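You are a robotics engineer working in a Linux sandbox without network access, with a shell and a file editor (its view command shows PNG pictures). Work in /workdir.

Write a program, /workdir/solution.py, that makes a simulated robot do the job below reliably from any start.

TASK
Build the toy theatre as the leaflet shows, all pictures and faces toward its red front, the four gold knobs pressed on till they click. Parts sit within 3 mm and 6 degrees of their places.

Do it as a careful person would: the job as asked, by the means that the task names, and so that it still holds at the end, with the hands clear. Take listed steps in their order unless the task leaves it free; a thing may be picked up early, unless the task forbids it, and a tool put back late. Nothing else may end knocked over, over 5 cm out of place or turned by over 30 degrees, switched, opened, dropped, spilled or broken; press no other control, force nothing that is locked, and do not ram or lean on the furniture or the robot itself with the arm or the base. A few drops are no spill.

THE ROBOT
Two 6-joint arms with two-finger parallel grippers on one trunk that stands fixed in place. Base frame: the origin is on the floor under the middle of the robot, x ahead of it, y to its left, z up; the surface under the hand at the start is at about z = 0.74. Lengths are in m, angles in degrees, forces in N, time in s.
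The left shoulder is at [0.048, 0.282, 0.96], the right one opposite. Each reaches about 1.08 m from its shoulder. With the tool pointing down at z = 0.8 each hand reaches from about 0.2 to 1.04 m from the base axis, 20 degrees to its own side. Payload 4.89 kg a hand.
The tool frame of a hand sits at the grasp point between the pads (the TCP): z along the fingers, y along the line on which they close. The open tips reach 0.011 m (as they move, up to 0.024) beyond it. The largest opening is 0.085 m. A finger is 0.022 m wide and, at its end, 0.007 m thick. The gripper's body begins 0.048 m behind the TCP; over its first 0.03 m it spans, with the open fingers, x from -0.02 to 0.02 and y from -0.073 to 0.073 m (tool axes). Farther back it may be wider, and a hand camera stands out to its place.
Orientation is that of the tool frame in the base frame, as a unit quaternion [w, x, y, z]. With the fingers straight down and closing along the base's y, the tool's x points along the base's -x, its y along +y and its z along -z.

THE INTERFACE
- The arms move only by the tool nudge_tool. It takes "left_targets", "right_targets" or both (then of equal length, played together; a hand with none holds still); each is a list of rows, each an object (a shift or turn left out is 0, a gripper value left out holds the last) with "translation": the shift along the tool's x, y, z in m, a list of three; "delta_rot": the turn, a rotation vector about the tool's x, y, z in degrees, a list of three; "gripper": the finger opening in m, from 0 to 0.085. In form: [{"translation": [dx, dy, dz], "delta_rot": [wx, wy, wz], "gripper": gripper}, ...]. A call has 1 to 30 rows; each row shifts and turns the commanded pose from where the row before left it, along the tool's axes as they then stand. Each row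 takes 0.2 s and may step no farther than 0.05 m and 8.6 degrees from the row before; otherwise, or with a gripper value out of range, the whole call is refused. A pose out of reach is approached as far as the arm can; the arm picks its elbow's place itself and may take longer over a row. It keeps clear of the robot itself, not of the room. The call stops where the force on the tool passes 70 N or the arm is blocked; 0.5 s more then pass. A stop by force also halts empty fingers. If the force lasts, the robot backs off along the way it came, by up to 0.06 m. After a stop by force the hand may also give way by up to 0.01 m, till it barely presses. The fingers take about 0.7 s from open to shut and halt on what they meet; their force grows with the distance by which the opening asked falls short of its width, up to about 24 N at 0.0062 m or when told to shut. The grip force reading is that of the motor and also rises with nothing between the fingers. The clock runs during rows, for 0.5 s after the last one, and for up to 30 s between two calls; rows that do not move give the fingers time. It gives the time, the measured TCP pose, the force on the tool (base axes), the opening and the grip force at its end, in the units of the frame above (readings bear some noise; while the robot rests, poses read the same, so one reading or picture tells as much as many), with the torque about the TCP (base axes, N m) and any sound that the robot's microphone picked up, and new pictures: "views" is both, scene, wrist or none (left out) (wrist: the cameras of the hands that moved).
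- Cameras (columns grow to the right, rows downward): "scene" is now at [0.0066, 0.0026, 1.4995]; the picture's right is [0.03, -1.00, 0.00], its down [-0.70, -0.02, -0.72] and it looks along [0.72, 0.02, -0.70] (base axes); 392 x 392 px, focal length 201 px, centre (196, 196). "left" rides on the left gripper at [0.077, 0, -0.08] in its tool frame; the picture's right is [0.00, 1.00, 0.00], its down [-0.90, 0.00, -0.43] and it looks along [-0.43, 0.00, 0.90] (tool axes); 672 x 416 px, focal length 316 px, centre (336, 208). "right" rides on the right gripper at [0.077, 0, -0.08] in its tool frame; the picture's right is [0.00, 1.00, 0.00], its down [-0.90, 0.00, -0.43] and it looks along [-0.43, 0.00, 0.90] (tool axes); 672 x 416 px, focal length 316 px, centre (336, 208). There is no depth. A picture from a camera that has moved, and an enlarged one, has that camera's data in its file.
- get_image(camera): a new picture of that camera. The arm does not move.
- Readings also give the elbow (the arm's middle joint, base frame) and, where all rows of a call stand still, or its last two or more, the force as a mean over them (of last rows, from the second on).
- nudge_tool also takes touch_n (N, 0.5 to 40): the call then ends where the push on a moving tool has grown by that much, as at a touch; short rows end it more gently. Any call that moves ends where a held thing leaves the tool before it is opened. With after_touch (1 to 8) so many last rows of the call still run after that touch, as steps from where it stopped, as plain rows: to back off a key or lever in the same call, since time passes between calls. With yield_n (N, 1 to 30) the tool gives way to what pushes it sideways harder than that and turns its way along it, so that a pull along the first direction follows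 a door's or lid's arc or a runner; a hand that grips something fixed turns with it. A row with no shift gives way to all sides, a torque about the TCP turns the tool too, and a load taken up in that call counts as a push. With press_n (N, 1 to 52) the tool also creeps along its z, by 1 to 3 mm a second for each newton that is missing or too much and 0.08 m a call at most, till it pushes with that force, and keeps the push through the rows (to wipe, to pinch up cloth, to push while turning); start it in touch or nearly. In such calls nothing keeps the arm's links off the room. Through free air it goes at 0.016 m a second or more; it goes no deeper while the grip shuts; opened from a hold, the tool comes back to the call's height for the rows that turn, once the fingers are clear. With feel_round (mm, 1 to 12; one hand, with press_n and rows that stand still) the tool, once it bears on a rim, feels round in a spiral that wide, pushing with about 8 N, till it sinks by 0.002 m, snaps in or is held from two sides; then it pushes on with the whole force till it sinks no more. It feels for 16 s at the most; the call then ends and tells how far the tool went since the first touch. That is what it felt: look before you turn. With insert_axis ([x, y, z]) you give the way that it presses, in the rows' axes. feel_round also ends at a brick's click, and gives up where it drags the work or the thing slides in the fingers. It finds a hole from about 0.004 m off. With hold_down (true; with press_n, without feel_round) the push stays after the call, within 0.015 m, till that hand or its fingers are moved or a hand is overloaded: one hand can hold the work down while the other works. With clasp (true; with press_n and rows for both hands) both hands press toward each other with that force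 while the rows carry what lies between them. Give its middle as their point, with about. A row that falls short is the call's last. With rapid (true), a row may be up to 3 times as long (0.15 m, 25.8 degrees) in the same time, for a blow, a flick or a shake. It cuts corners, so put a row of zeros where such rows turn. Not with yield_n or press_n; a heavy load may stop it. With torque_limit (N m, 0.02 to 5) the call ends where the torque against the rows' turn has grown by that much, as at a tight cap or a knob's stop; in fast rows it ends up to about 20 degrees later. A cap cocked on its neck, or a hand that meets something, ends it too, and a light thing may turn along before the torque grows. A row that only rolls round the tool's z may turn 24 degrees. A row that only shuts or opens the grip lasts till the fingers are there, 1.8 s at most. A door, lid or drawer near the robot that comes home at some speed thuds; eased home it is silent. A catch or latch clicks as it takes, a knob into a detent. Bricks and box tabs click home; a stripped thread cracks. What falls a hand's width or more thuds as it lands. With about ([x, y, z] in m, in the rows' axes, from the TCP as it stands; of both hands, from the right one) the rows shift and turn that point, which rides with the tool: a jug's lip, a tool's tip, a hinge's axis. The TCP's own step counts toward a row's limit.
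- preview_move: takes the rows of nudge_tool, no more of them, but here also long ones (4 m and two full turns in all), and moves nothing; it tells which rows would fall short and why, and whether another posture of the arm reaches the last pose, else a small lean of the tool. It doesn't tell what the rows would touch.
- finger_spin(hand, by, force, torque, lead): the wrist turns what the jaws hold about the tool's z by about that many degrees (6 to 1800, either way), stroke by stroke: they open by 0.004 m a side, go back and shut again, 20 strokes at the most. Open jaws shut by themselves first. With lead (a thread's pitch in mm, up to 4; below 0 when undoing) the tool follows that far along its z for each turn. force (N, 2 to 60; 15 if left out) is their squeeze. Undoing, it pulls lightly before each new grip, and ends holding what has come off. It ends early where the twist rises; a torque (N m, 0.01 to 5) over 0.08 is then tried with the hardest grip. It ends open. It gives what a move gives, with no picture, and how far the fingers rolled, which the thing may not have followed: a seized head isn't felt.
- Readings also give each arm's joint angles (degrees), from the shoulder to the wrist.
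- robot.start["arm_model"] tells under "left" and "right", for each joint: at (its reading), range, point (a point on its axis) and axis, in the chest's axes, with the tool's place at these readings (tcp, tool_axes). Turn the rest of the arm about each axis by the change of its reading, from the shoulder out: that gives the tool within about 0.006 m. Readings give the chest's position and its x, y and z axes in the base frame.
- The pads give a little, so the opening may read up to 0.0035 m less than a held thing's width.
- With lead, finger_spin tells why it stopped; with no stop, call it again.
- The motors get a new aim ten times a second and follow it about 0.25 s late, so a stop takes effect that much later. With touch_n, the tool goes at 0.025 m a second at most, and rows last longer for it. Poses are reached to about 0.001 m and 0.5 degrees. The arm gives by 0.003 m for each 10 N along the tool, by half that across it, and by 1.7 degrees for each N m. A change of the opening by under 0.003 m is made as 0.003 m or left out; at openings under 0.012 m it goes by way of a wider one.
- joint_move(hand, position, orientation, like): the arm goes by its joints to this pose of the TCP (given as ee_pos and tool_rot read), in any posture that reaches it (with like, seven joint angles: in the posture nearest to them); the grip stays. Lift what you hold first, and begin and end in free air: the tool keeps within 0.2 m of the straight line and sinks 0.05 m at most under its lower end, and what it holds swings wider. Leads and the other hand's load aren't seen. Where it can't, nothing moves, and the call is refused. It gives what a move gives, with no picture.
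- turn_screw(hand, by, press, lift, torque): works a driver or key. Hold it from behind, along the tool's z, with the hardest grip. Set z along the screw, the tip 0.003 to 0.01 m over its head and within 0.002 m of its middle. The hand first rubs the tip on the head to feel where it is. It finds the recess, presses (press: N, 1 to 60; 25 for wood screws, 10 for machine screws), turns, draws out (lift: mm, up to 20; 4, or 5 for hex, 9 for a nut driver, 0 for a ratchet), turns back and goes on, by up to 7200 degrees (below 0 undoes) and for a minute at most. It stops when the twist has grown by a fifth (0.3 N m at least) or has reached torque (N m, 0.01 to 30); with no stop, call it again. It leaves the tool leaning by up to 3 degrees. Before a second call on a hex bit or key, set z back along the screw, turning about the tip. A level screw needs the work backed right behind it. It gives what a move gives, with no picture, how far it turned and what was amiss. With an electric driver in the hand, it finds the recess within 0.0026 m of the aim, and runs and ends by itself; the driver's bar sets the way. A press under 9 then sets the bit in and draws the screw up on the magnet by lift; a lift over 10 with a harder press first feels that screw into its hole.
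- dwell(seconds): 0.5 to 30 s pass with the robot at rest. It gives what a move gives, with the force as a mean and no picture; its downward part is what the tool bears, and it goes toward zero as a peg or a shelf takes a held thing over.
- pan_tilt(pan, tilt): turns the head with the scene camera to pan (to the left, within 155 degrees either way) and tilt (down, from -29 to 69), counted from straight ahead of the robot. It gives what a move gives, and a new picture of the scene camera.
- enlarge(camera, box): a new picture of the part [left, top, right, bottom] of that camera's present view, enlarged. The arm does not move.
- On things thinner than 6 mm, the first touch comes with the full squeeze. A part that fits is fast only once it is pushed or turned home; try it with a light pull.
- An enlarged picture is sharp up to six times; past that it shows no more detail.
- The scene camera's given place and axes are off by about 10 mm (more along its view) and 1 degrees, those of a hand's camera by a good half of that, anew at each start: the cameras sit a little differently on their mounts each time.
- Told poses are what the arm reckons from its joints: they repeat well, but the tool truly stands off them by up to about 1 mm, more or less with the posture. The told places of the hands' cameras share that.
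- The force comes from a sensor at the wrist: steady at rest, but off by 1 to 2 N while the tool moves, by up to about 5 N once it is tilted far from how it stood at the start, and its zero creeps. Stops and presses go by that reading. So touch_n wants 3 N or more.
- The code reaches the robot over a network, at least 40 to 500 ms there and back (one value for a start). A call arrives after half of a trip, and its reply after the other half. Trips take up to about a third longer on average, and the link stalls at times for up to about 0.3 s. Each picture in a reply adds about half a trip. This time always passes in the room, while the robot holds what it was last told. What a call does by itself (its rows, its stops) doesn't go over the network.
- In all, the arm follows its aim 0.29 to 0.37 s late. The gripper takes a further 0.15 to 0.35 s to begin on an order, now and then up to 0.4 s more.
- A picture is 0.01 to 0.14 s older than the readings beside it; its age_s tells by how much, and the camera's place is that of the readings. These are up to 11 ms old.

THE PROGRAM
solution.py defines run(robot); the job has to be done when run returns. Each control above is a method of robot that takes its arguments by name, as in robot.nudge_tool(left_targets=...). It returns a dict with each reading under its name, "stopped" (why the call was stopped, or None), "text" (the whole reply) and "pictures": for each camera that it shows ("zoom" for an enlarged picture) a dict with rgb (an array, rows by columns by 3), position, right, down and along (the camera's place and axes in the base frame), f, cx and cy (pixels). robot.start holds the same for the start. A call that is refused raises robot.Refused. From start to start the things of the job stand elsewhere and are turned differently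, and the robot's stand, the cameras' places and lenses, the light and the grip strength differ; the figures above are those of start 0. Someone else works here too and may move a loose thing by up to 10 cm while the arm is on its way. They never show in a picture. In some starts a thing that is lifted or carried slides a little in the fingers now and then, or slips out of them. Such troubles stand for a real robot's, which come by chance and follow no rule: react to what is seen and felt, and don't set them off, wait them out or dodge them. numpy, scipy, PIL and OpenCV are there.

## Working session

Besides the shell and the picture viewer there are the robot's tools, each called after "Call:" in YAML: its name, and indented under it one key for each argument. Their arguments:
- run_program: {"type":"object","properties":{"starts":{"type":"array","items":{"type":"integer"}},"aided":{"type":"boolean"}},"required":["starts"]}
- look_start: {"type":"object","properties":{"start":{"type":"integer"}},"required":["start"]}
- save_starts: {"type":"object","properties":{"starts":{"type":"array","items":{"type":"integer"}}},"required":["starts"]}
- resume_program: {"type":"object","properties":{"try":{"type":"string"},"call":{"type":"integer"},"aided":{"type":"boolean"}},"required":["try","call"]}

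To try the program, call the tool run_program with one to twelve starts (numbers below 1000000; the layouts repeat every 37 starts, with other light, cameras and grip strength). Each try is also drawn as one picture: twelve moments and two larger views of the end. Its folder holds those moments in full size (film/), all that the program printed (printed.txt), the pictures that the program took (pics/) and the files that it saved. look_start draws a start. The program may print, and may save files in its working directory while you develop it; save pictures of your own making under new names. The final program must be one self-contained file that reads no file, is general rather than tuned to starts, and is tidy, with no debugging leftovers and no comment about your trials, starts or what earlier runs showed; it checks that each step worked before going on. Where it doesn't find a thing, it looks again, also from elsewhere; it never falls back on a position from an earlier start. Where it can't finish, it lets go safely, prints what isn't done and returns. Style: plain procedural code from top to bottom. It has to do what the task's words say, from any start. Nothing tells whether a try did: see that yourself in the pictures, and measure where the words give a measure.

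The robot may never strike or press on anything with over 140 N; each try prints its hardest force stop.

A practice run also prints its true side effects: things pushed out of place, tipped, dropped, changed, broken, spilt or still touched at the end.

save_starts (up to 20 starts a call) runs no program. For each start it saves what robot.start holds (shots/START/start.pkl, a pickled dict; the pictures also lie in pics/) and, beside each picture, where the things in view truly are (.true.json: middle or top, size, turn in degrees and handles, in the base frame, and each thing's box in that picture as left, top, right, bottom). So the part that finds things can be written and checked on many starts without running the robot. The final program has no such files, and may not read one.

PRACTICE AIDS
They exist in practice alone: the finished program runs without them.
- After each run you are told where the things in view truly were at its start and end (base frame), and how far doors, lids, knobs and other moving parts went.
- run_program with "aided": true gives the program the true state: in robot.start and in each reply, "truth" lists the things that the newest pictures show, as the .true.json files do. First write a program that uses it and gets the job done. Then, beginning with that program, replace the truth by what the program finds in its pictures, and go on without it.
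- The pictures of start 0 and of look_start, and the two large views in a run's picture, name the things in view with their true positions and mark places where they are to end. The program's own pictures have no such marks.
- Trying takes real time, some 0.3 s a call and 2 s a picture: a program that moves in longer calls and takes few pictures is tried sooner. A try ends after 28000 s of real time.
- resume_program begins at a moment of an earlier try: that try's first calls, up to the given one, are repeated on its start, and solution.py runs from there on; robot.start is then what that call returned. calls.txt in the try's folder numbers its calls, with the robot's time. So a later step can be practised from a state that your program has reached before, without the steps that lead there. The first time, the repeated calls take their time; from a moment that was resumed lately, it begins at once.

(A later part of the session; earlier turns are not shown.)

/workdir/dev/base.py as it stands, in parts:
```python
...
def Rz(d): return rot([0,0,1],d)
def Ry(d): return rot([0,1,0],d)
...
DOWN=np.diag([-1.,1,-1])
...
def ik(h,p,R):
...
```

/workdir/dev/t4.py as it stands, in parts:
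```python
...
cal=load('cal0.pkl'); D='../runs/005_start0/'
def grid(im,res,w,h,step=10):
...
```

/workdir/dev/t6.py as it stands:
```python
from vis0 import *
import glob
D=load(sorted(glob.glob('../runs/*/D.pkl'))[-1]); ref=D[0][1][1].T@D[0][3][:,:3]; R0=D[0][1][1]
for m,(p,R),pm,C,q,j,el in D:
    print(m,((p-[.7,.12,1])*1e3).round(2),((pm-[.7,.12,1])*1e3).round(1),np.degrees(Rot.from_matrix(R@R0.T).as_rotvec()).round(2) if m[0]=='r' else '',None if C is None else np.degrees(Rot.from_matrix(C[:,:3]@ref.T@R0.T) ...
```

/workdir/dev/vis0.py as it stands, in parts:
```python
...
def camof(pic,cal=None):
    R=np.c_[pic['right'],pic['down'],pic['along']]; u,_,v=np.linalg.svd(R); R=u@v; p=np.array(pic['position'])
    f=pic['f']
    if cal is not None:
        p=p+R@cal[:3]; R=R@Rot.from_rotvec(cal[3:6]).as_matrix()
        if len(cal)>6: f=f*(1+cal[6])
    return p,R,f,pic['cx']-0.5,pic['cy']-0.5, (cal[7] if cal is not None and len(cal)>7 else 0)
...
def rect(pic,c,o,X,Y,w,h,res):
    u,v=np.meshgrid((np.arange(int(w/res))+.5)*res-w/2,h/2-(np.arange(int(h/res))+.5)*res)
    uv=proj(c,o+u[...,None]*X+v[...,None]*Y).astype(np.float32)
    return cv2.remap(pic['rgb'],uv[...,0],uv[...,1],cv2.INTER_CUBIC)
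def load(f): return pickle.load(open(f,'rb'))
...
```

```bash
cd /workdir/dev; python3 t6.py | sed -e 's/  */ /g' -e 's/None//'; cd ..; grep jm $(ls -d runs/* | tail -1)/log.txt | awk 'NR%5==1' | cut -c1-200
```

```text
start [0. 0. 0.] [ 0.1 -0.5 -0.1] [ 0. -0. -0.]
x [0. 0. 0.] [ 0.1 -0.5 0. ] [-0.02 -0.02 0.01]
x [ 0.13 -0.2 0. ] [ 0. -0.5 0. ] 
x [ 0.26 -0.4 0. ] [ 0.1 -0.5 0. ] 
x [ 0.39 -0.6 0. ] [ 0.1 -0.5 0. ] 
x [ 0.52 -0.8 0. ] [ 0.1 -0.5 0. ] [-0.01 -0.01 0.01]
x [ 0.65 -1. 0. ] [ 0.9 -1.4 0.1] 
x [ 0.78 -1.2 0. ] [ 0.9 -1.3 0.1] 
x [ 0.91 -1.4 0. ] [ 0.9 -1.3 0.1] 
x [ 1.04 -1.6 0. ] [ 0.9 -1.3 0.1] [-0. -0.04 -0. ]
x [ 1.17 -1.8 0. ] [ 0.9 -1.3 0.1] 
r [0. 0. 0.] [-0.2 -0.2 0. ] [0. 0. 0.] [-0. -0.02 -0.01]
r [0. 0. 0.] [-0.2 -0.3 0.1] [-0. 0.07 0.1 ] [ 0. -0.01 -0.01]
r [0. 0. 0.] [-0.2 -0.3 0.1] [-0. 0.14 0.2 ] [-0. -0.01 -0.01]
r [0. 0. 0.] [-0.2 -0.3 0.1] [-0. 0.21 0.3 ] [ 0. -0.01 -0.01]
r [0. 0. 0.] [ 0. -0.3 0.2] [-0. 0.28 0.4 ] [0.01 0.47 0.5 ]
r [0. 0. 0.] [-0.1 -0.3 0.1] [-0. 0.35 0.5 ] [0.02 0.47 0.5 ]
r [0. 0. 0.] [-0.1 -0.3 0.2] [-0. 0.42 0.6 ] [0.02 0.47 0.5 ]
r [0. 0. 0.] [-0.1 -0.3 0.2] [-0. 0.49 0.7 ] [0.02 0.47 0.5 ]
rand [ 0.27 -0.46 -0.92] [ 0.2 -0.2 -0.7] [-0.58 0.38 0.5 ] [-0.47 0.51 0.49]
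rdown [ 0.27 -0.46 -15.92] [ 0.4 -0.1 -15.7] [-0.58 0.38 0.5 ] [-0.46 0.51 0.46]
rdown [ 0.27 -0.46 -30.92] [ 0.1 -1. -31.4] [-0.58 0.38 0.5 ] [-0.47 0.52 0.49]
rand [0.21 0.46 0.09] [0.2 0.1 0.4] [ 0.52 0.38 -0.6 ] [ 0.54 0.47 -0.51]
rdown [ 0.21 0.46 -14.91] [ 0. 0.2 -14.8] [ 0.52 0.38 -0.6 ] [ 0.52 0.5 -0.51]
rdown [ 0.21 0.46 -29.91] [ 0.1 0.4 -29.8] [ 0.52 0.38 -0.6 ] [ 0.53 0.5 -0.51]
rand [ 0.71 -0.93 0.46] [ 0.9 -0.6 0.1] [-0.39 0.44 0.05] [-0.51 0.58 -0.03]
rdown [ 0.71 -0.93 -14.54] [ 0.8 -1. -14.5] [-0.39 0.44 0.05] [-0.51 0.61 -0.02]
rdown [ 0.71 -0.93 -29.54] [ 1.1 -1. -29.3] [-0.39 0.44 0.05] [-0.52 0.61 -0.02]
rand [-0.4 -0.15 -0.94] [ 0. -0.6 -0.9] [-0.45 0.2 0.18] [-0.51 0.58 -0.01]
rdown [ -0.4 -0.15 -15.94] [ 0.1 -0.2 -16.2] [-0.45 0.2 0.18] [-0.53 0.59 -0.02]
rdown [ -0.4 -0.15 -30.94] [ -0.1 -0.1 -31.3] [-0.45 0.2 0.18] [-0.52 0.6 -0.03]
rand [ 0.23 -0.23 0.99] [ 0.1 -0.4 0.8] [0.58 0.22 0.18] [0.55 0.52 0. ]
rdown [ 0.23 -0.23 -14.01] [ 0.1 -0.3 -14.1] [0.58 0.22 0.18] [ 0.53 0.52 -0.01]
rdown [ 0.23 -0.23 -29.01] [ 0. -0.2 -29.2] [0.58 0.22 0.18] [0.56 0.5 0. ]
rand [ 0.38 -0.22 -0.73] [ 0.4 -0.2 -1. ] [ 0.27 0.03 -0.23] [ 0.52 0.04 -0.01]
rdown [ 0.38 -0.22 -15.73] [ 0.3 -0.5 -15.7] [ 0.27 0.03 -0.23] [0.51 0.01 0. ]
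rdown [ 0.38 -0.22 -30.73] [ 0.4 -0.4 -30.7] [ 0.27 0.03 -0.23] [ 0.52 0.02 -0. ]
jm 1.8 None []
jm 1.1 None []
jm 1.3 None []
jm 1.4 None []
jm 1.1 None []
jm 1.4 None []
jm 1.1 None []
```

```bash
cd /workdir/dev; cat > lay.py <<'EOF'
from vis0 import *
def things(s):
    th={}
    for c in ['scene','left','right']:
        for t in json.load(open(f'/workdir/shots/{s}/pics/000_{c}.true.json'))['things']: th[(t['name'],tuple(t['centre']))]=t
    return list(th.values())
def by(s,n): return [t for t in things(s) if t['name']==n]
EOF
cat > t7.py <<'EOF'
from lay import *
def marg(h,p,R):
    q,m=ik(h,np.array(p),R)
    if not(-66<q[4]<273 and q[1]<110 and q[3]<160 and 8<q[5]<168): return -1
    return m
def best(src,syaw,dst,dyaw,z0,z1,az,leans,arms=('left','right')):
    b=(-9,None)
    for h in arms:
        for a in az:
            for l in leans:
                G=Rz(a)@Ry(l)@DOWN
                m=min(marg(h,np.r_[src[:2],z0],Rz(syaw)@G),marg(h,np.r_[dst[:2],z1],Rz(dyaw)@G))
                if m>b[0]: b=(m,h,a,l)
    return b
for s in range(20):
    st=by(s,'theatre stage')[0]; c=np.array(st['centre']); Y=st['yaw']; at=lambda x,y:c+Rz(Y)@[x/1e3,y/1e3,0]
    posts=by(s,'theatre post'); pc=np.mean([p['centre'] for p in posts],0); cur=by(s,'curtain flat')
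    out=f"{s:2d} st {c[0]:.2f} {c[1]:5.2f} {Y:5.0f} | rr {pc[0]:.2f} {pc[1]:5.2f} {posts[0]['yaw']:4.0f} |"
    for L in ([0],[-30,-15,0,15,30]):
        for n,xy in(('toadstool flat',(58,-22)),('hill flat',(0,36)),('fir tree flat',(-66,9)),('apple tree flat',(66,9)),('castle backdrop',(0,66))):
            t=by(s,n)[0]; z=t['foot_top_z'][1]+0.03; out+=' %4.0f'%(1e3*best(t['centre'],t['yaw'],at(*xy),Y,z,z,[0],L)[0])
        out+=' c'
        for xy in((-83,-60),(83,-60)): out+=' %4.0f'%(1e3*max(best(t['centre'],t['yaw'],at(*xy),Y,.91,.91,[0],L)[0] for t in cur))
        out+=' |'
    out+=' pick c '+' '.join('%4.0f'%(1e3*marg('right',np.r_[t['centre'][:2],.9],DOWN)) for t in cur)+' b %4.0f'%(1e3*marg('left',np.r_[by(s,'castle backdrop')[0]['centre'][:2],.89],DOWN))
    out+=' posts'
    for xy in((-115,67),(115,67),(-115,-63),(115,-63)):
        p=at(*xy); d=p-[0.06,-0.42,0]; a=np.degrees(np.arctan2(d[1],d[0]))-8
        out+=' %4.0f'%(1e3*max(marg('right',np.r_[p[:2],.93],Rz(a)@Ry(-l)@DOWN) for l in(0,15,30,45)))
    print(out)
EOF
python3 t7.py
```

```text
 0 st 0.71  0.02   -96 | rr 0.71 -0.28  -81 |  149  125  163  108   83 c  106  153 |  209  173  184  169  110 c  156  156 | pick c  151  156 b  116 posts  158  297  249  408
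 1 st 0.80  0.01     0 | rr 0.76 -0.32  -94 |   12   91  124   10   49 c  123    3 |  114  194  124  118   51 c  123  106 | pick c  107  126 b   51 posts  269   76  344  136
 2 st 0.89  0.05    94 | rr 0.91 -0.28  -95 |   12   38  -28   34  -15 c  -74 -140 |   59   95   37   57  -15 c  -53  -82 | pick c  -52  -30 b  -12 posts  217  112   93    0
 3 st 0.83 -0.01   177 | rr 0.84 -0.26  -85 |   97   19  -38   80   -8 c  -76   27 |  201  121   71   80    4 c   27   33 | pick c   20   30 b   15 posts  115  321   54  245
 4 st 0.77  0.03   -91 | rr 0.78 -0.28  -92 |   96   74  115   55   34 c   61   96 |  159  126  162  120   87 c  110  110 | pick c   78   99 b  111 posts  103  222  205  340
 5 st 0.70  0.05   -91 | rr 0.70 -0.23 -116 |  168  148  189  127  107 c  103  195 |  234  203  219  195  147 c  192  268 | pick c  138  198 b  136 posts  151  282  247  396
 6 st 0.55  0.01   -83 | rr 0.48 -0.28  -90 |  248  253  302  210  214 c  240  336 |  345  339  370  308  301 c  328  398 | pick c  364  388 b  316 posts  292  412  391  533
 7 st 0.89  0.03   102 | rr 0.87 -0.27 -110 |   15   29  -43   36  -36 c  -83 -127 |   80  102   36   36  -32 c  -62  -85 | pick c  -11   36 b  -34 posts  208  138   79   17
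 8 st 0.80  0.02   -81 | rr 0.89 -0.27  -88 |   55   46   95   17    9 c  -12  -12 |  134  116   99   98   26 c   -5   -5 | pick c  -23   -9 b   28 posts   95  174  211  302
 9 st 0.57  0.02  -111 | rr 0.51 -0.31  -69 |  274  239  266  230  193 c  175  321 |  316  267  283  273  222 c  296  349 | pick c  359  348 b  327 posts  259  456  313  530
10 st 0.85  0.07     4 | rr 0.82 -0.30 -110 |   -6   72   99   -8   31 c   76  -73 |   96  153   99   94   31 c   76   27 | pick c   40   83 b   33 posts  201    3  270   58
11 st 0.85  0.01   175 | rr 0.74 -0.30  -88 |   91   15  -45   76  -10 c -100   31 |  199  120   67   80    6 c    1  125 | pick c  122  134 b    6 posts   96  297   30  216
12 st 0.85  0.01  -121 | rr 0.85 -0.28  -84 |   53   -7    3   12  -49 c  -46   20 |   53   -3   19   12  -42 c   25   25 | pick c   16   22 b   34 posts   27  219   86  294
13 st 0.79 -0.03     4 | rr 0.77 -0.28  -77 |    7   86  113    7   68 c   92   22 |  100  182  181  108  100 c  100  100 | pick c   95   91 b   71 posts  310  106  373  154
14 st 0.78 -0.09   -92 | rr 0.79 -0.43  -64 |   37   10   56  -14  -28 c  120  120 |  108   72  116   59   36 c  120  145 | pick c  122   82 b   42 posts  159  256  269  381
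15 st 0.74  0.08  -180 | rr 0.74 -0.23 -120 |  224  145   88  183  108 c  -42   83 |  322  247  189  183  108 c   56  174 | pick c  103  166 b  111 posts  160  356   90  268
16 st 0.88 -0.05    -4 | rr 0.92 -0.28  -78 |  -91  -14   24  -94  -35 c  -46  -48 |   12   91   29   15  -35 c  -39  -39 | pick c  -44  -49 b  -33 posts  224   27  294   83
17 st 0.77  0.02  -142 | rr 0.83 -0.28  -94 |  150   75   62  112   34 c   -8   53 |  186  116  117  132   60 c   70   70 | pick c   32   55 b   64 posts  109  338  121  354
18 st 0.89  0.02  -180 | rr 0.86 -0.28  -99 |   64  -14  -71   47  -40 c -134    5 |  168   88   38   47  -29 c  -29   49 | pick c   -5   23 b  -17 posts   50  261   -6  192
19 st 0.78 -0.03  -101 | rr 0.78 -0.35  -92 |   72   41   77   31    0 c   75   97 |  121   80  110   82   40 c  103  103 | pick c   88  100 b   97 posts  124  263  216  374
```

```bash
cd /workdir/dev; cat > t8.py <<'EOF'
from t4 import *
D='../runs/006_start0/'
def ray(c,uv): d=c[1]@np.r_[(np.array(uv)-c[3:5])/c[2],1]; return d/np.linalg.norm(d)
def side(n,h,o,w,H,res,gam=0.7):
    pic=load(D+n+'.pkl'); c=camof(pic,cal[h][:6]); d=np.array(o)-c[0]; X=np.cross(d,[0,0,1]); X/=np.linalg.norm(X)
    print(n,'elev',np.degrees(np.arctan2(-d[2],np.hypot(*d[:2]))),np.linalg.norm(d))
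    return grid((255*(rect(pic,c,np.array(o),X,np.array([0,0,1.]),w,H,res)/255.)**gam).astype(np.uint8),res,w,H)
ims=[side('doll0_z0','right',[0.628,-0.38,0.78],0.04,0.1,0.000125),side('doll0_z1','right',[0.628,-0.38,0.78],0.04,0.1,0.000125),side('doll1_z0','right',[0.634,-0.206,0.78],0.04,0.1,0.000125),side('post_z1','right',[0.707,-0.258,0.89],0.04,0.1,0.000125)]
pic=load(D+'hand_side.pkl'); P=np.array([0.62,0.12,1.05])
def hand(n):
    pic=load(D+n+'.pkl'); return grid((255*(rect(pic,camof(pic,cal['right'][:6]),P+[0,0,0.1],np.array([1.,0,0]),np.array([0,0,1.]),0.25,0.3,0.0005)/255.)**0.45).astype(np.uint8),0.0005,0.25,0.3)
a=np.hstack(ims); b=np.hstack([hand('hand_side'),hand('hand_front85'),hand('hand_front4')])
cv2.imwrite('../pics/m.png',np.vstack([np.pad(a,((0,0),(0,b.shape[1]-a.shape[1]),(0,0))),b])[:,:,::-1])
x=cal['left']; ims=[]
for j in range(4):
    pic=load(D+f'pegs_z{j}.pkl'); R=Rz(x[9]); ims.append(grid(rect(pic,camof(pic,x[:6]),x[6:9]+R@[0,-0.004,0]+R@[-0.01,-0.02,0.01],R[:,0],R[:,1],0.1,0.08,0.0002),0.0002,0.1,0.08))
cv2.imwrite('../pics/m2.png',np.vstack([np.hstack(ims[:2]),np.hstack(ims[2:])])[:,:,::-1])
EOF
python3 t8.py
```

```text
doll0_z0 elev 22.0497445045006 0.2250467374028419
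doll0_z1 elev 38.01217567960278 0.30235868531504695
doll1_z0 elev 23.291712716432528 0.22632576834312537
post_z1 elev 2.457966060404541 0.2797093917316942
```

View /workdir/pics/m.png

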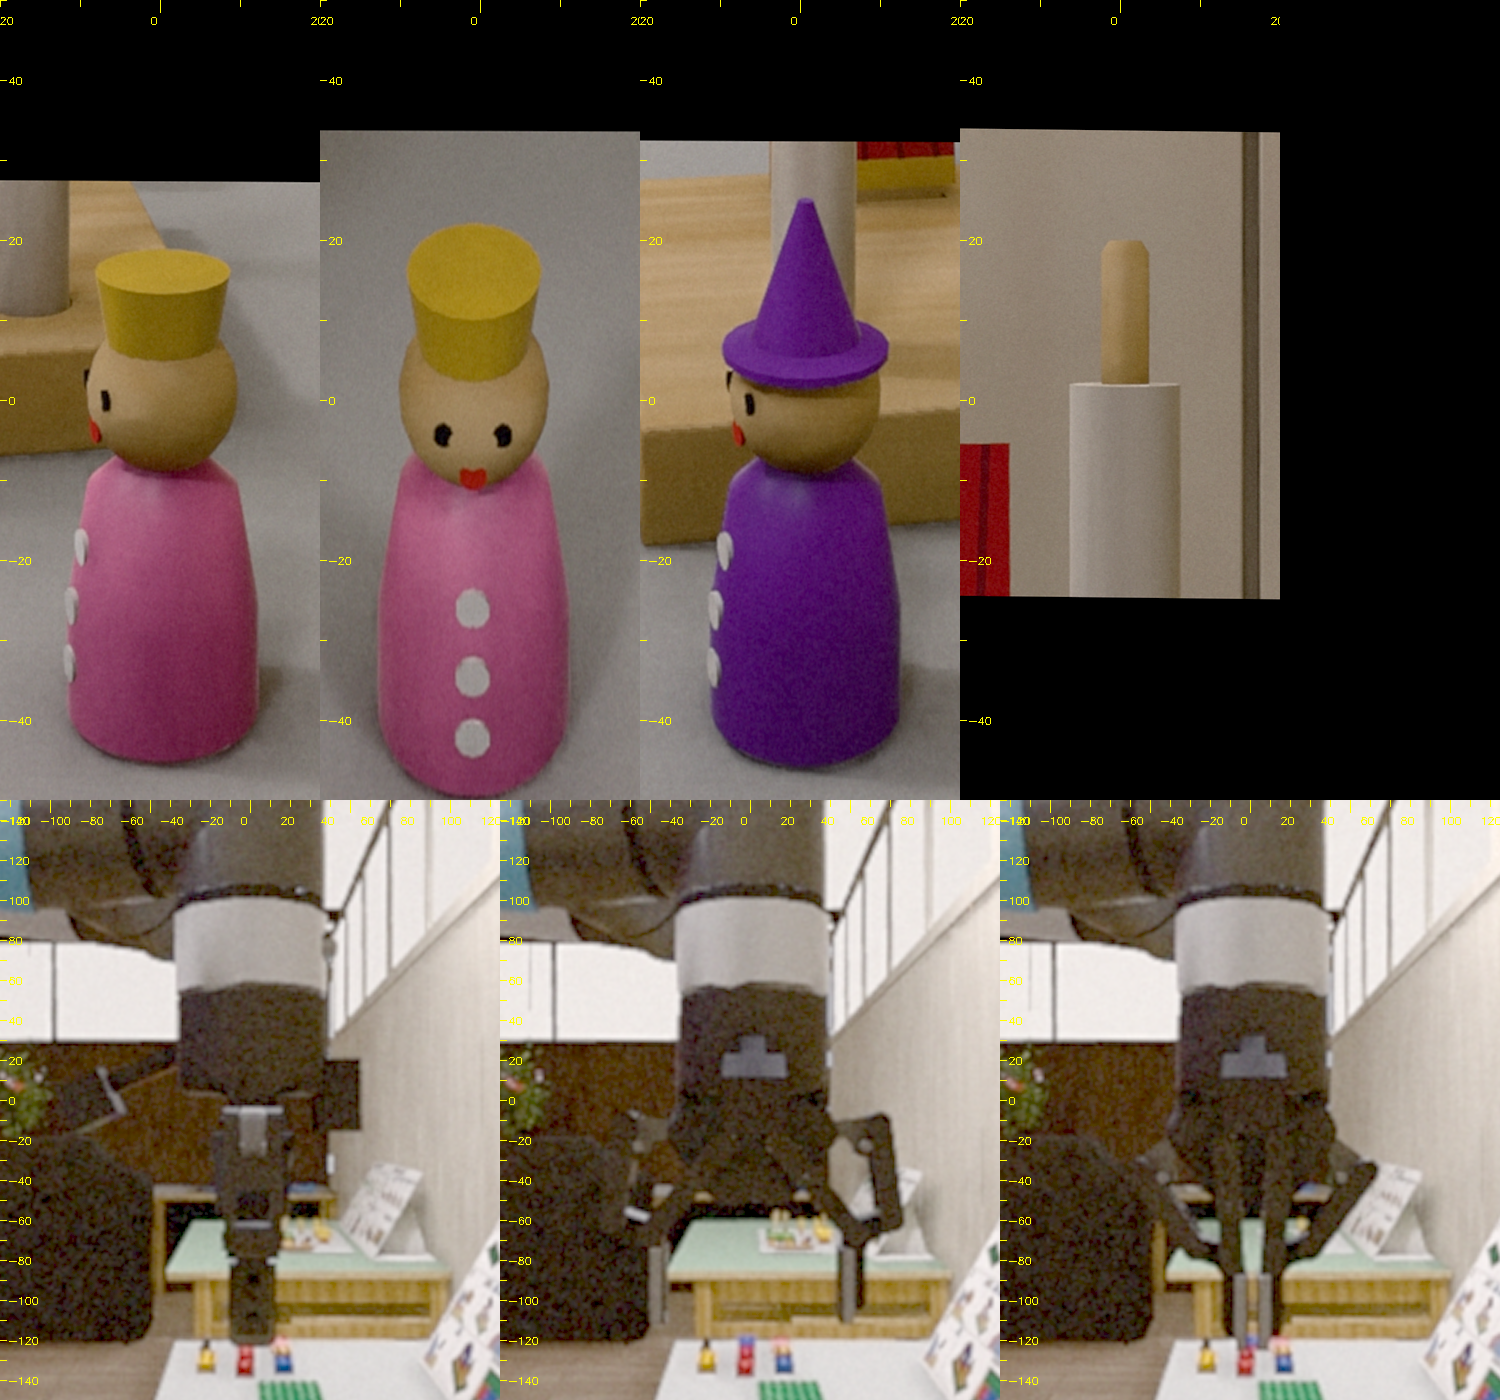

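View /workdir/pics/m2.png

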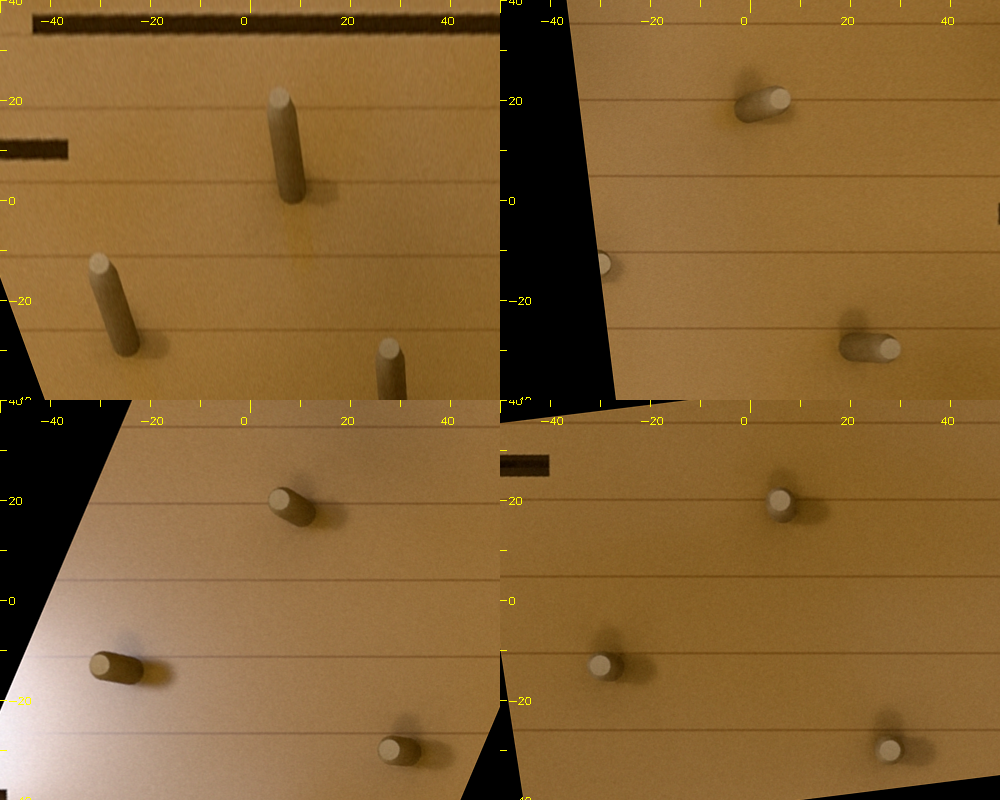

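```bash
cd /workdir; ls; ls dev; cat dev/base.py
```

```text
dev
pics
runs
shots
solution.py
start0
base.py
cal0.pkl
e1.py
e2.py
e3.py
e4.py
e5.py
e6.py
lay.py
mont.py
t1.py
t2.py
t3.py
t4.py
t5.py
t6.py
t7.py
t8.py
vis0.py
import numpy as np, cv2, json, time, pickle
from scipy.spatial.transform import Rotation as Rot
np.set_printoptions(precision=4,suppress=True,linewidth=160)
def rot(axis,deg):
    a=np.array(axis,float); return Rot.from_rotvec(a/np.linalg.norm(a)*np.radians(deg)).as_matrix()
def Rz(d): return rot([0,0,1],d)
def Ry(d): return rot([0,1,0],d)
def Rx(d): return rot([1,0,0],d)
DOWN=np.diag([-1.,1,-1])
def pose(r,h):
    q=r[h+'_tool_rot']; return np.array(r[h+'_ee_pos']),Rot.from_quat([q[1],q[2],q[3],q[0]]).as_matrix()
def ik(h,p,R):
    s=1 if h=='left' else -1
    d=p-0.242*R[:,2]-np.array([0.06,0.42*s,0.96])
    r=np.hypot(d[0],d[1]); psi=np.degrees(np.arctan2(d[1],d[0])+s*np.arcsin(0.134/r))
    Ra=Rz(-psi)@R; d=Rz(-psi)@d; z=Ra[:,2]
    q6=np.degrees(np.arccos(-s*z[1])); a=np.degrees(np.arctan2(-z[0],-z[2]))
    u=d[0]-0.1*np.cos(np.radians(a)); v=d[2]+0.1*np.sin(np.radians(a)); L=np.hypot(u,v)
    c=(L*L-0.425**2-0.392**2)/(2*0.425*0.392); q4=np.arccos(np.clip(c,-1,1))
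    q2=np.arctan2(u,v)-np.arctan2(0.392*np.sin(q4),0.425+0.392*np.cos(q4))
    R0=np.array([[-1,0,0],[0,0,-s],[0,-s,0]])
    M=Rx(-s*q6)@Ry(-a)@Ra@R0.T
    q7=np.degrees(np.arctan2(M[0,2],M[0,0]))
    q2,q4=np.degrees([q2,q4])
    return np.array([-s*psi,q2,0,q4,q2+q4-a,q6,q7]),0.817-L
class S: pass
LOG=[]
def init(robot):
    S.robot=robot; S.r=robot.start; S.n=0; S.cmd={h:pose(S.r,h) for h in('left','right')}; S.log=open('log.txt','w')
def log(*a): print(*a,file=S.log,flush=True)
def rows_for(p,R,way,step=0.045,turn=8.0):
    rows=[]
    for (p1,R1) in way:
        p1=np.array(p1,float)
        rv=Rot.from_matrix(R.T@R1).as_rotvec()
        n=max(1,int(np.ceil(max(np.linalg.norm(p1-p)/step,np.degrees(np.linalg.norm(rv))/turn))))
        dp=(p1-p)/n; dR=Rot.from_rotvec(rv/n).as_matrix()
        for i in range(n):
            rows.append({'translation':(R.T@dp).tolist(),'delta_rot':np.degrees(rv/n).tolist()}); R=R@dR
        p=p1
    return rows
def move(h,way,grip=None,step=0.045,turn=8.0,**kw):
    p,R=S.cmd[h]
    rows=rows_for(p,R,way,step,turn)
    if grip is not None: rows[0]['gripper']=grip
    for i in range(0,len(rows),30):
        S.r=S.robot.nudge_tool(**{h+'_targets':rows[i:i+30]},**kw)
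        if S.r['stopped']: log('STOP',S.r['stopped']); break
    p,R=pose(S.r,h); S.cmd[h]=(p,R) if S.r['stopped'] else (np.array(way[-1][0],float),way[-1][1])
    log('t=%.1f'%S.r['time_s'],h,'at',p,'err',(p-way[-1][0])*1000,np.degrees(Rot.from_matrix(R@way[-1][1].T).as_rotvec()),'F',S.r[h+'_contact_force'],'M',S.r[h+'_moment'],'w',S.r[h+'_gripper_width'],S.r[h+'_gripper_force'],[l for l in S.r['text'].split('\n') if not l.startswith(('left_','right_','chest','head','time','left joints','right joints','truth'))])
    return S.r
def grip(h,w):
    S.r=S.robot.nudge_tool(**{h+'_targets':[{'gripper':w}]})
    log('t=%.1f'%S.r['time_s'],h,'grip',w,'->',S.r[h+'_gripper_width'],S.r[h+'_gripper_force'],'F',S.r[h+'_contact_force'],'M',S.r[h+'_moment'],S.r['stopped'])
    return S.r
def snap(cam,name,box=None):
    r=S.robot.get_image(camera=cam) if box is None else S.robot.enlarge(camera=cam,box=[float(b) for b in box])
    pic=dict(list(r['pictures'].values())[0]); pic['name']=name; pic['cam']=cam; pic['box']=box
    pic['read']={k:v for k,v in S.r.items() if k not in('pictures','arm_model','text')}; pic['truth']=r.get('truth')
    pickle.dump(pic,open(name+'.pkl','wb')); cv2.imwrite(name+'.png',pic['rgb'][:,:,::-1])
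    return pic
def truth(r,name): 
    t=r['truth']; t=t['things'] if isinstance(t,dict) else t
    return [x for x in t if x['name']==name]
def look(h,target,yaw,dist,tilt=0):
    R=Rz(yaw)@Ry(tilt)@DOWN
    c=np.array(target)-dist*(R@np.array([-0.431,0,0.902]))
    return c-R@np.array([0.077,0,-0.08]),R

def up(h,dz,**kw):
    p,R=S.cmd[h]; return move(h,[(p+[0,0,dz],R)],**kw)
def travel(h,p,R,z=1.02,**kw):
    p0,R0=S.cmd[h]; z=max(z,p0[2],p[2])
    return move(h,[(np.r_[p0[:2],z],R0),(np.r_[p[:2],z],R),(p,R)],**kw)
def zoom(cam,name,P,size):
    pic=S.pic[cam]; q=np.array(P)-pic['position']; q=np.array([q@pic['right'],q@pic['down'],q@pic['along']])
    u,v=q[:2]/q[2]*pic['f']+[pic['cx'],pic['cy']]; H,W=pic['rgb'].shape[:2]; w=max(size/q[2]*pic['f'],W/6)/2; hh=w*H/W
    u=np.clip(u,w,W-w); v=np.clip(v,hh,H-hh)
    return snap(cam,name,[u-w,v-hh,u+w,v+hh])
S.pic={}
def full(cam,name):
    S.pic[cam]=snap(cam,name); return S.pic[cam]
```

```bash
cd /workdir/dev; cat vis0.py; echo ------; cat t3.py; echo -----; cat lay.py; echo ----; cat mont.py
```

```text
from base import *
from scipy.optimize import least_squares
from scipy.ndimage import map_coordinates
def camof(pic,cal=None):
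    R=np.c_[pic['right'],pic['down'],pic['along']]; u,_,v=np.linalg.svd(R); R=u@v; p=np.array(pic['position'])
    f=pic['f']
    if cal is not None:
        p=p+R@cal[:3]; R=R@Rot.from_rotvec(cal[3:6]).as_matrix()
        if len(cal)>6: f=f*(1+cal[6])
    return p,R,f,pic['cx']-0.5,pic['cy']-0.5, (cal[7] if cal is not None and len(cal)>7 else 0)
def proj(c,P):
    q=(P-c[0])@c[1]; x=q[...,:2]/q[...,2:]
    x=x*(1+c[5]*(x**2).sum(-1,keepdims=True))
    return x*c[2]+np.array(c[3:5])
def rect(pic,c,o,X,Y,w,h,res):
    u,v=np.meshgrid((np.arange(int(w/res))+.5)*res-w/2,h/2-(np.arange(int(h/res))+.5)*res)
    uv=proj(c,o+u[...,None]*X+v[...,None]*Y).astype(np.float32)
    return cv2.remap(pic['rgb'],uv[...,0],uv[...,1],cv2.INTER_CUBIC)
def load(f): return pickle.load(open(f,'rb'))
def edges(img,c,P,T,reach,sign=0):
    """P points, T outward direction; returns measured image points, normals, strength"""
    a=proj(c,P[:,0]); t=proj(c,P[:,0]+P[:,1]*1e-4)-a; o=proj(c,P[:,0]+T*1e-4)-a
    t/=np.linalg.norm(t,axis=1)[:,None]; n=np.c_[-t[:,1],t[:,0]]; n*=np.sign((n*o).sum(1))[:,None]
    s=np.arange(-reach-3,reach+3.01,0.5)
    g=a[:,None,None]+s[None,:,None,None]*n[:,None,None]+np.array([-2,-1,0,1,2])[None,None,:,None]*t[:,None,None]
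    v=cv2.remap(img,g[...,0].reshape(len(a),-1).astype(np.float32),g[...,1].reshape(len(a),-1).astype(np.float32),cv2.INTER_LINEAR).reshape(len(a),len(s),5,-1).mean(2)
    from scipy.ndimage import gaussian_filter1d
    d=gaussian_filter1d(v,1.6,axis=1,order=1)*2
    d=(d.sum(2)*sign if sign else np.linalg.norm(d,axis=2))[:,5:-5]; s=s[5:-5]
    k=d[:,1:-1].argmax(1)+1; i=np.arange(len(a)); l,m,r=d[i,k-1],d[i,k],d[i,k+1]
    off=s[k]+0.25*(l-r)/np.minimum(l-2*m+r,-1e-6)
    H,W=img.shape[:2]; ok=(m>=l)&(m>=r)&(a[:,0]>reach+3)&(a[:,0]<W-reach-4)&(a[:,1]>reach+3)&(a[:,1]<H-reach-4)
    return a+off[:,None]*n,n,m*ok
------
from vis0 import *
import sys
slots=np.array([[0,62,151,5],[0,32,121,5],[-66,5,27,5],[66,5,27,5],[58,-26,19,5],[-83,-64,35,5],[83,-64,35,5]],float)
holes=np.array([[-115,63,15],[115,63,15],[-115,-67,15],[115,-67,15]],float)
def model(sl,ho):
    P=[];N=[]
    for k,(x,y,l,w) in enumerate(sl):
        for s in(-1,1):
            for t in np.linspace(-.38,.38,7): P.append([[x+t*l,y+s*w/2,0],[1,0,0]]);N.append([0,s,0])
            for t in (-.05,.05): P.append([[x+s*l/2,y+t*w,0],[0,1,0]]);N.append([s,0,0])
    for k,(x,y,d) in enumerate(ho):
        for a in np.arange(16)*np.pi/8: P.append([[x+d/2*np.cos(a),y+d/2*np.sin(a),0],[-np.sin(a),np.cos(a),0]]);N.append([np.cos(a),np.sin(a),0])
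    P=np.array(P,float); P[:,0]/=1000
    return P,np.array(N,float)
def blobs(pic,c,o,R):
    im=rect(pic,c,o,R[:,0],R[:,1],0.34,0.24,0.0005); g=im[...,0].astype(np.float32)
    bg=cv2.medianBlur(im[...,0],41).astype(np.float32)
    n,l,st,ce=cv2.connectedComponentsWithStats((g<0.6*bg).astype(np.uint8))
    return np.array([[ce[i,0]/2-170,120-ce[i,1]/2,st[i,2]/2,st[i,3]/2] for i in range(1,n) if st[i,4]>120])
out={}
for h in('left','right'):
    pics=[load(f'../runs/005_start0/{h}_st{z}{i}.pkl') for z in('','z') for i in range(7)]
    o=np.array([0.707,0.018,0.766]);R=Rz(-96); obs=[]
    feats=[(x,y,l,w) for x,y,l,w in slots]+[(x,y,d,d) for x,y,d in holes]
    for j,pic in enumerate(pics[:7]):
        c=camof(pic); b=blobs(pic,c,o,R)
        for k,f in enumerate(feats):
            d=np.hypot(b[:,0]-f[0],b[:,1]-f[1]); i=d.argmin()
            if d[i]<20 and abs(b[i,2]-f[2])<0.1*f[2]+3 and abs(b[i,3]-f[3])<3.5: obs.append((j,k,proj(c,o+R@np.r_[b[i,:2]/1000,0])))
    def res(x):
        cs=[camof(p,x[:6]) for p in pics]; Rr=Rz(x[9])
        return np.ravel([proj(cs[j],x[6:9]+Rr@np.r_[np.array(feats[k][:2])/1000,0])-uv for j,k,uv in obs])
    x=least_squares(res,np.r_[np.zeros(6),o,-96],loss='cauchy',f_scale=2,x_scale='jac').x
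    g=np.r_[slots.ravel(),holes.ravel()]; dv=np.zeros(42)
    for it in range(3):
        P,N=model(g[:28].reshape(7,4),g[28:].reshape(4,3)); Rr=Rz(x[9]); M=[]
        for j,pic in enumerate(pics):
            c=camof(pic,x[:6]+dv[j%7*6:j%7*6+6]); Q=P@Rr.T; Q[:,0]+=x[6:9]
            uv,n,m=edges(pic['rgb'][...,0].astype(np.float32),c,Q,N@Rr.T,2.5*pic['f']/316,1); M.append((uv,n,m>8))
        def res2(y):
            x,g,dv=y[:10],y[10:50],y[50:]; P,N=model(g[:28].reshape(7,4),g[28:].reshape(4,3)); Q=P[:,0]@Rz(x[9]).T+x[6:9]; r=[]
            for j,pic in enumerate(pics):
                uv,n,ok=M[j]; r.append(((proj(camof(pic,x[:6]+dv[j%7*6:j%7*6+6]),Q)-uv)*n).sum(1)[ok]*(1 if j>=7 else 0.3))
            return np.r_[np.concatenate(r),dv*np.tile([1e3,1e3,1e3,1e3,1e3,1e3],7)*0.5,g[0]*10,(g[1]-62)*10,(g[29]-g[32]+g[35]-g[38])*10]
        s=least_squares(res2,np.r_[x,g,dv],loss='cauchy',f_scale=0.3,x_scale='jac',max_nfev=25); x,g,dv=s.x[:10],s.x[10:50],s.x[50:]
    print(h,x[:3]*1e3,np.degrees(x[3:6]),x[6:],np.median(abs(s.fun))); print(g[:28].reshape(7,4).round(2).T); print(g[28:].reshape(4,3).round(2).T); print((dv.reshape(7,6)*1e3).round(2).T)
    out[h]=x
pickle.dump(out,open('cal0.pkl','wb'))
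-----
from vis0 import *
def things(s):
    th={}
    for c in ['scene','left','right']:
        for t in json.load(open(f'/workdir/shots/{s}/pics/000_{c}.true.json'))['things']: th[(t['name'],tuple(t['centre']))]=t
    return list(th.values())
def by(s,n): return [t for t in things(s) if t['name']==n]
----
import sys, cv2, numpy as np
# mont.py out cols scale files...
out,cols,sc=sys.argv[1],int(sys.argv[2]),float(sys.argv[3]); ims=[]
for f in sys.argv[4:]:
    m=cv2.imread(f); m=cv2.resize(m,None,fx=sc,fy=sc,interpolation=cv2.INTER_AREA if sc<1 else cv2.INTER_CUBIC)
    cv2.putText(m,f.split('/')[-1][:-4],(3,12),0,0.45,(0,255,255),1); ims.append(m)
h=max(m.shape[0] for m in ims); w=max(m.shape[1] for m in ims); rows=-(-len(ims)//cols)
W=np.zeros((rows*h,cols*w,3),np.uint8)
for i,m in enumerate(ims): W[i//cols*h:i//cols*h+m.shape[0],i%cols*w:i%cols*w+m.shape[1]]=m
cv2.imwrite(out,W)
```

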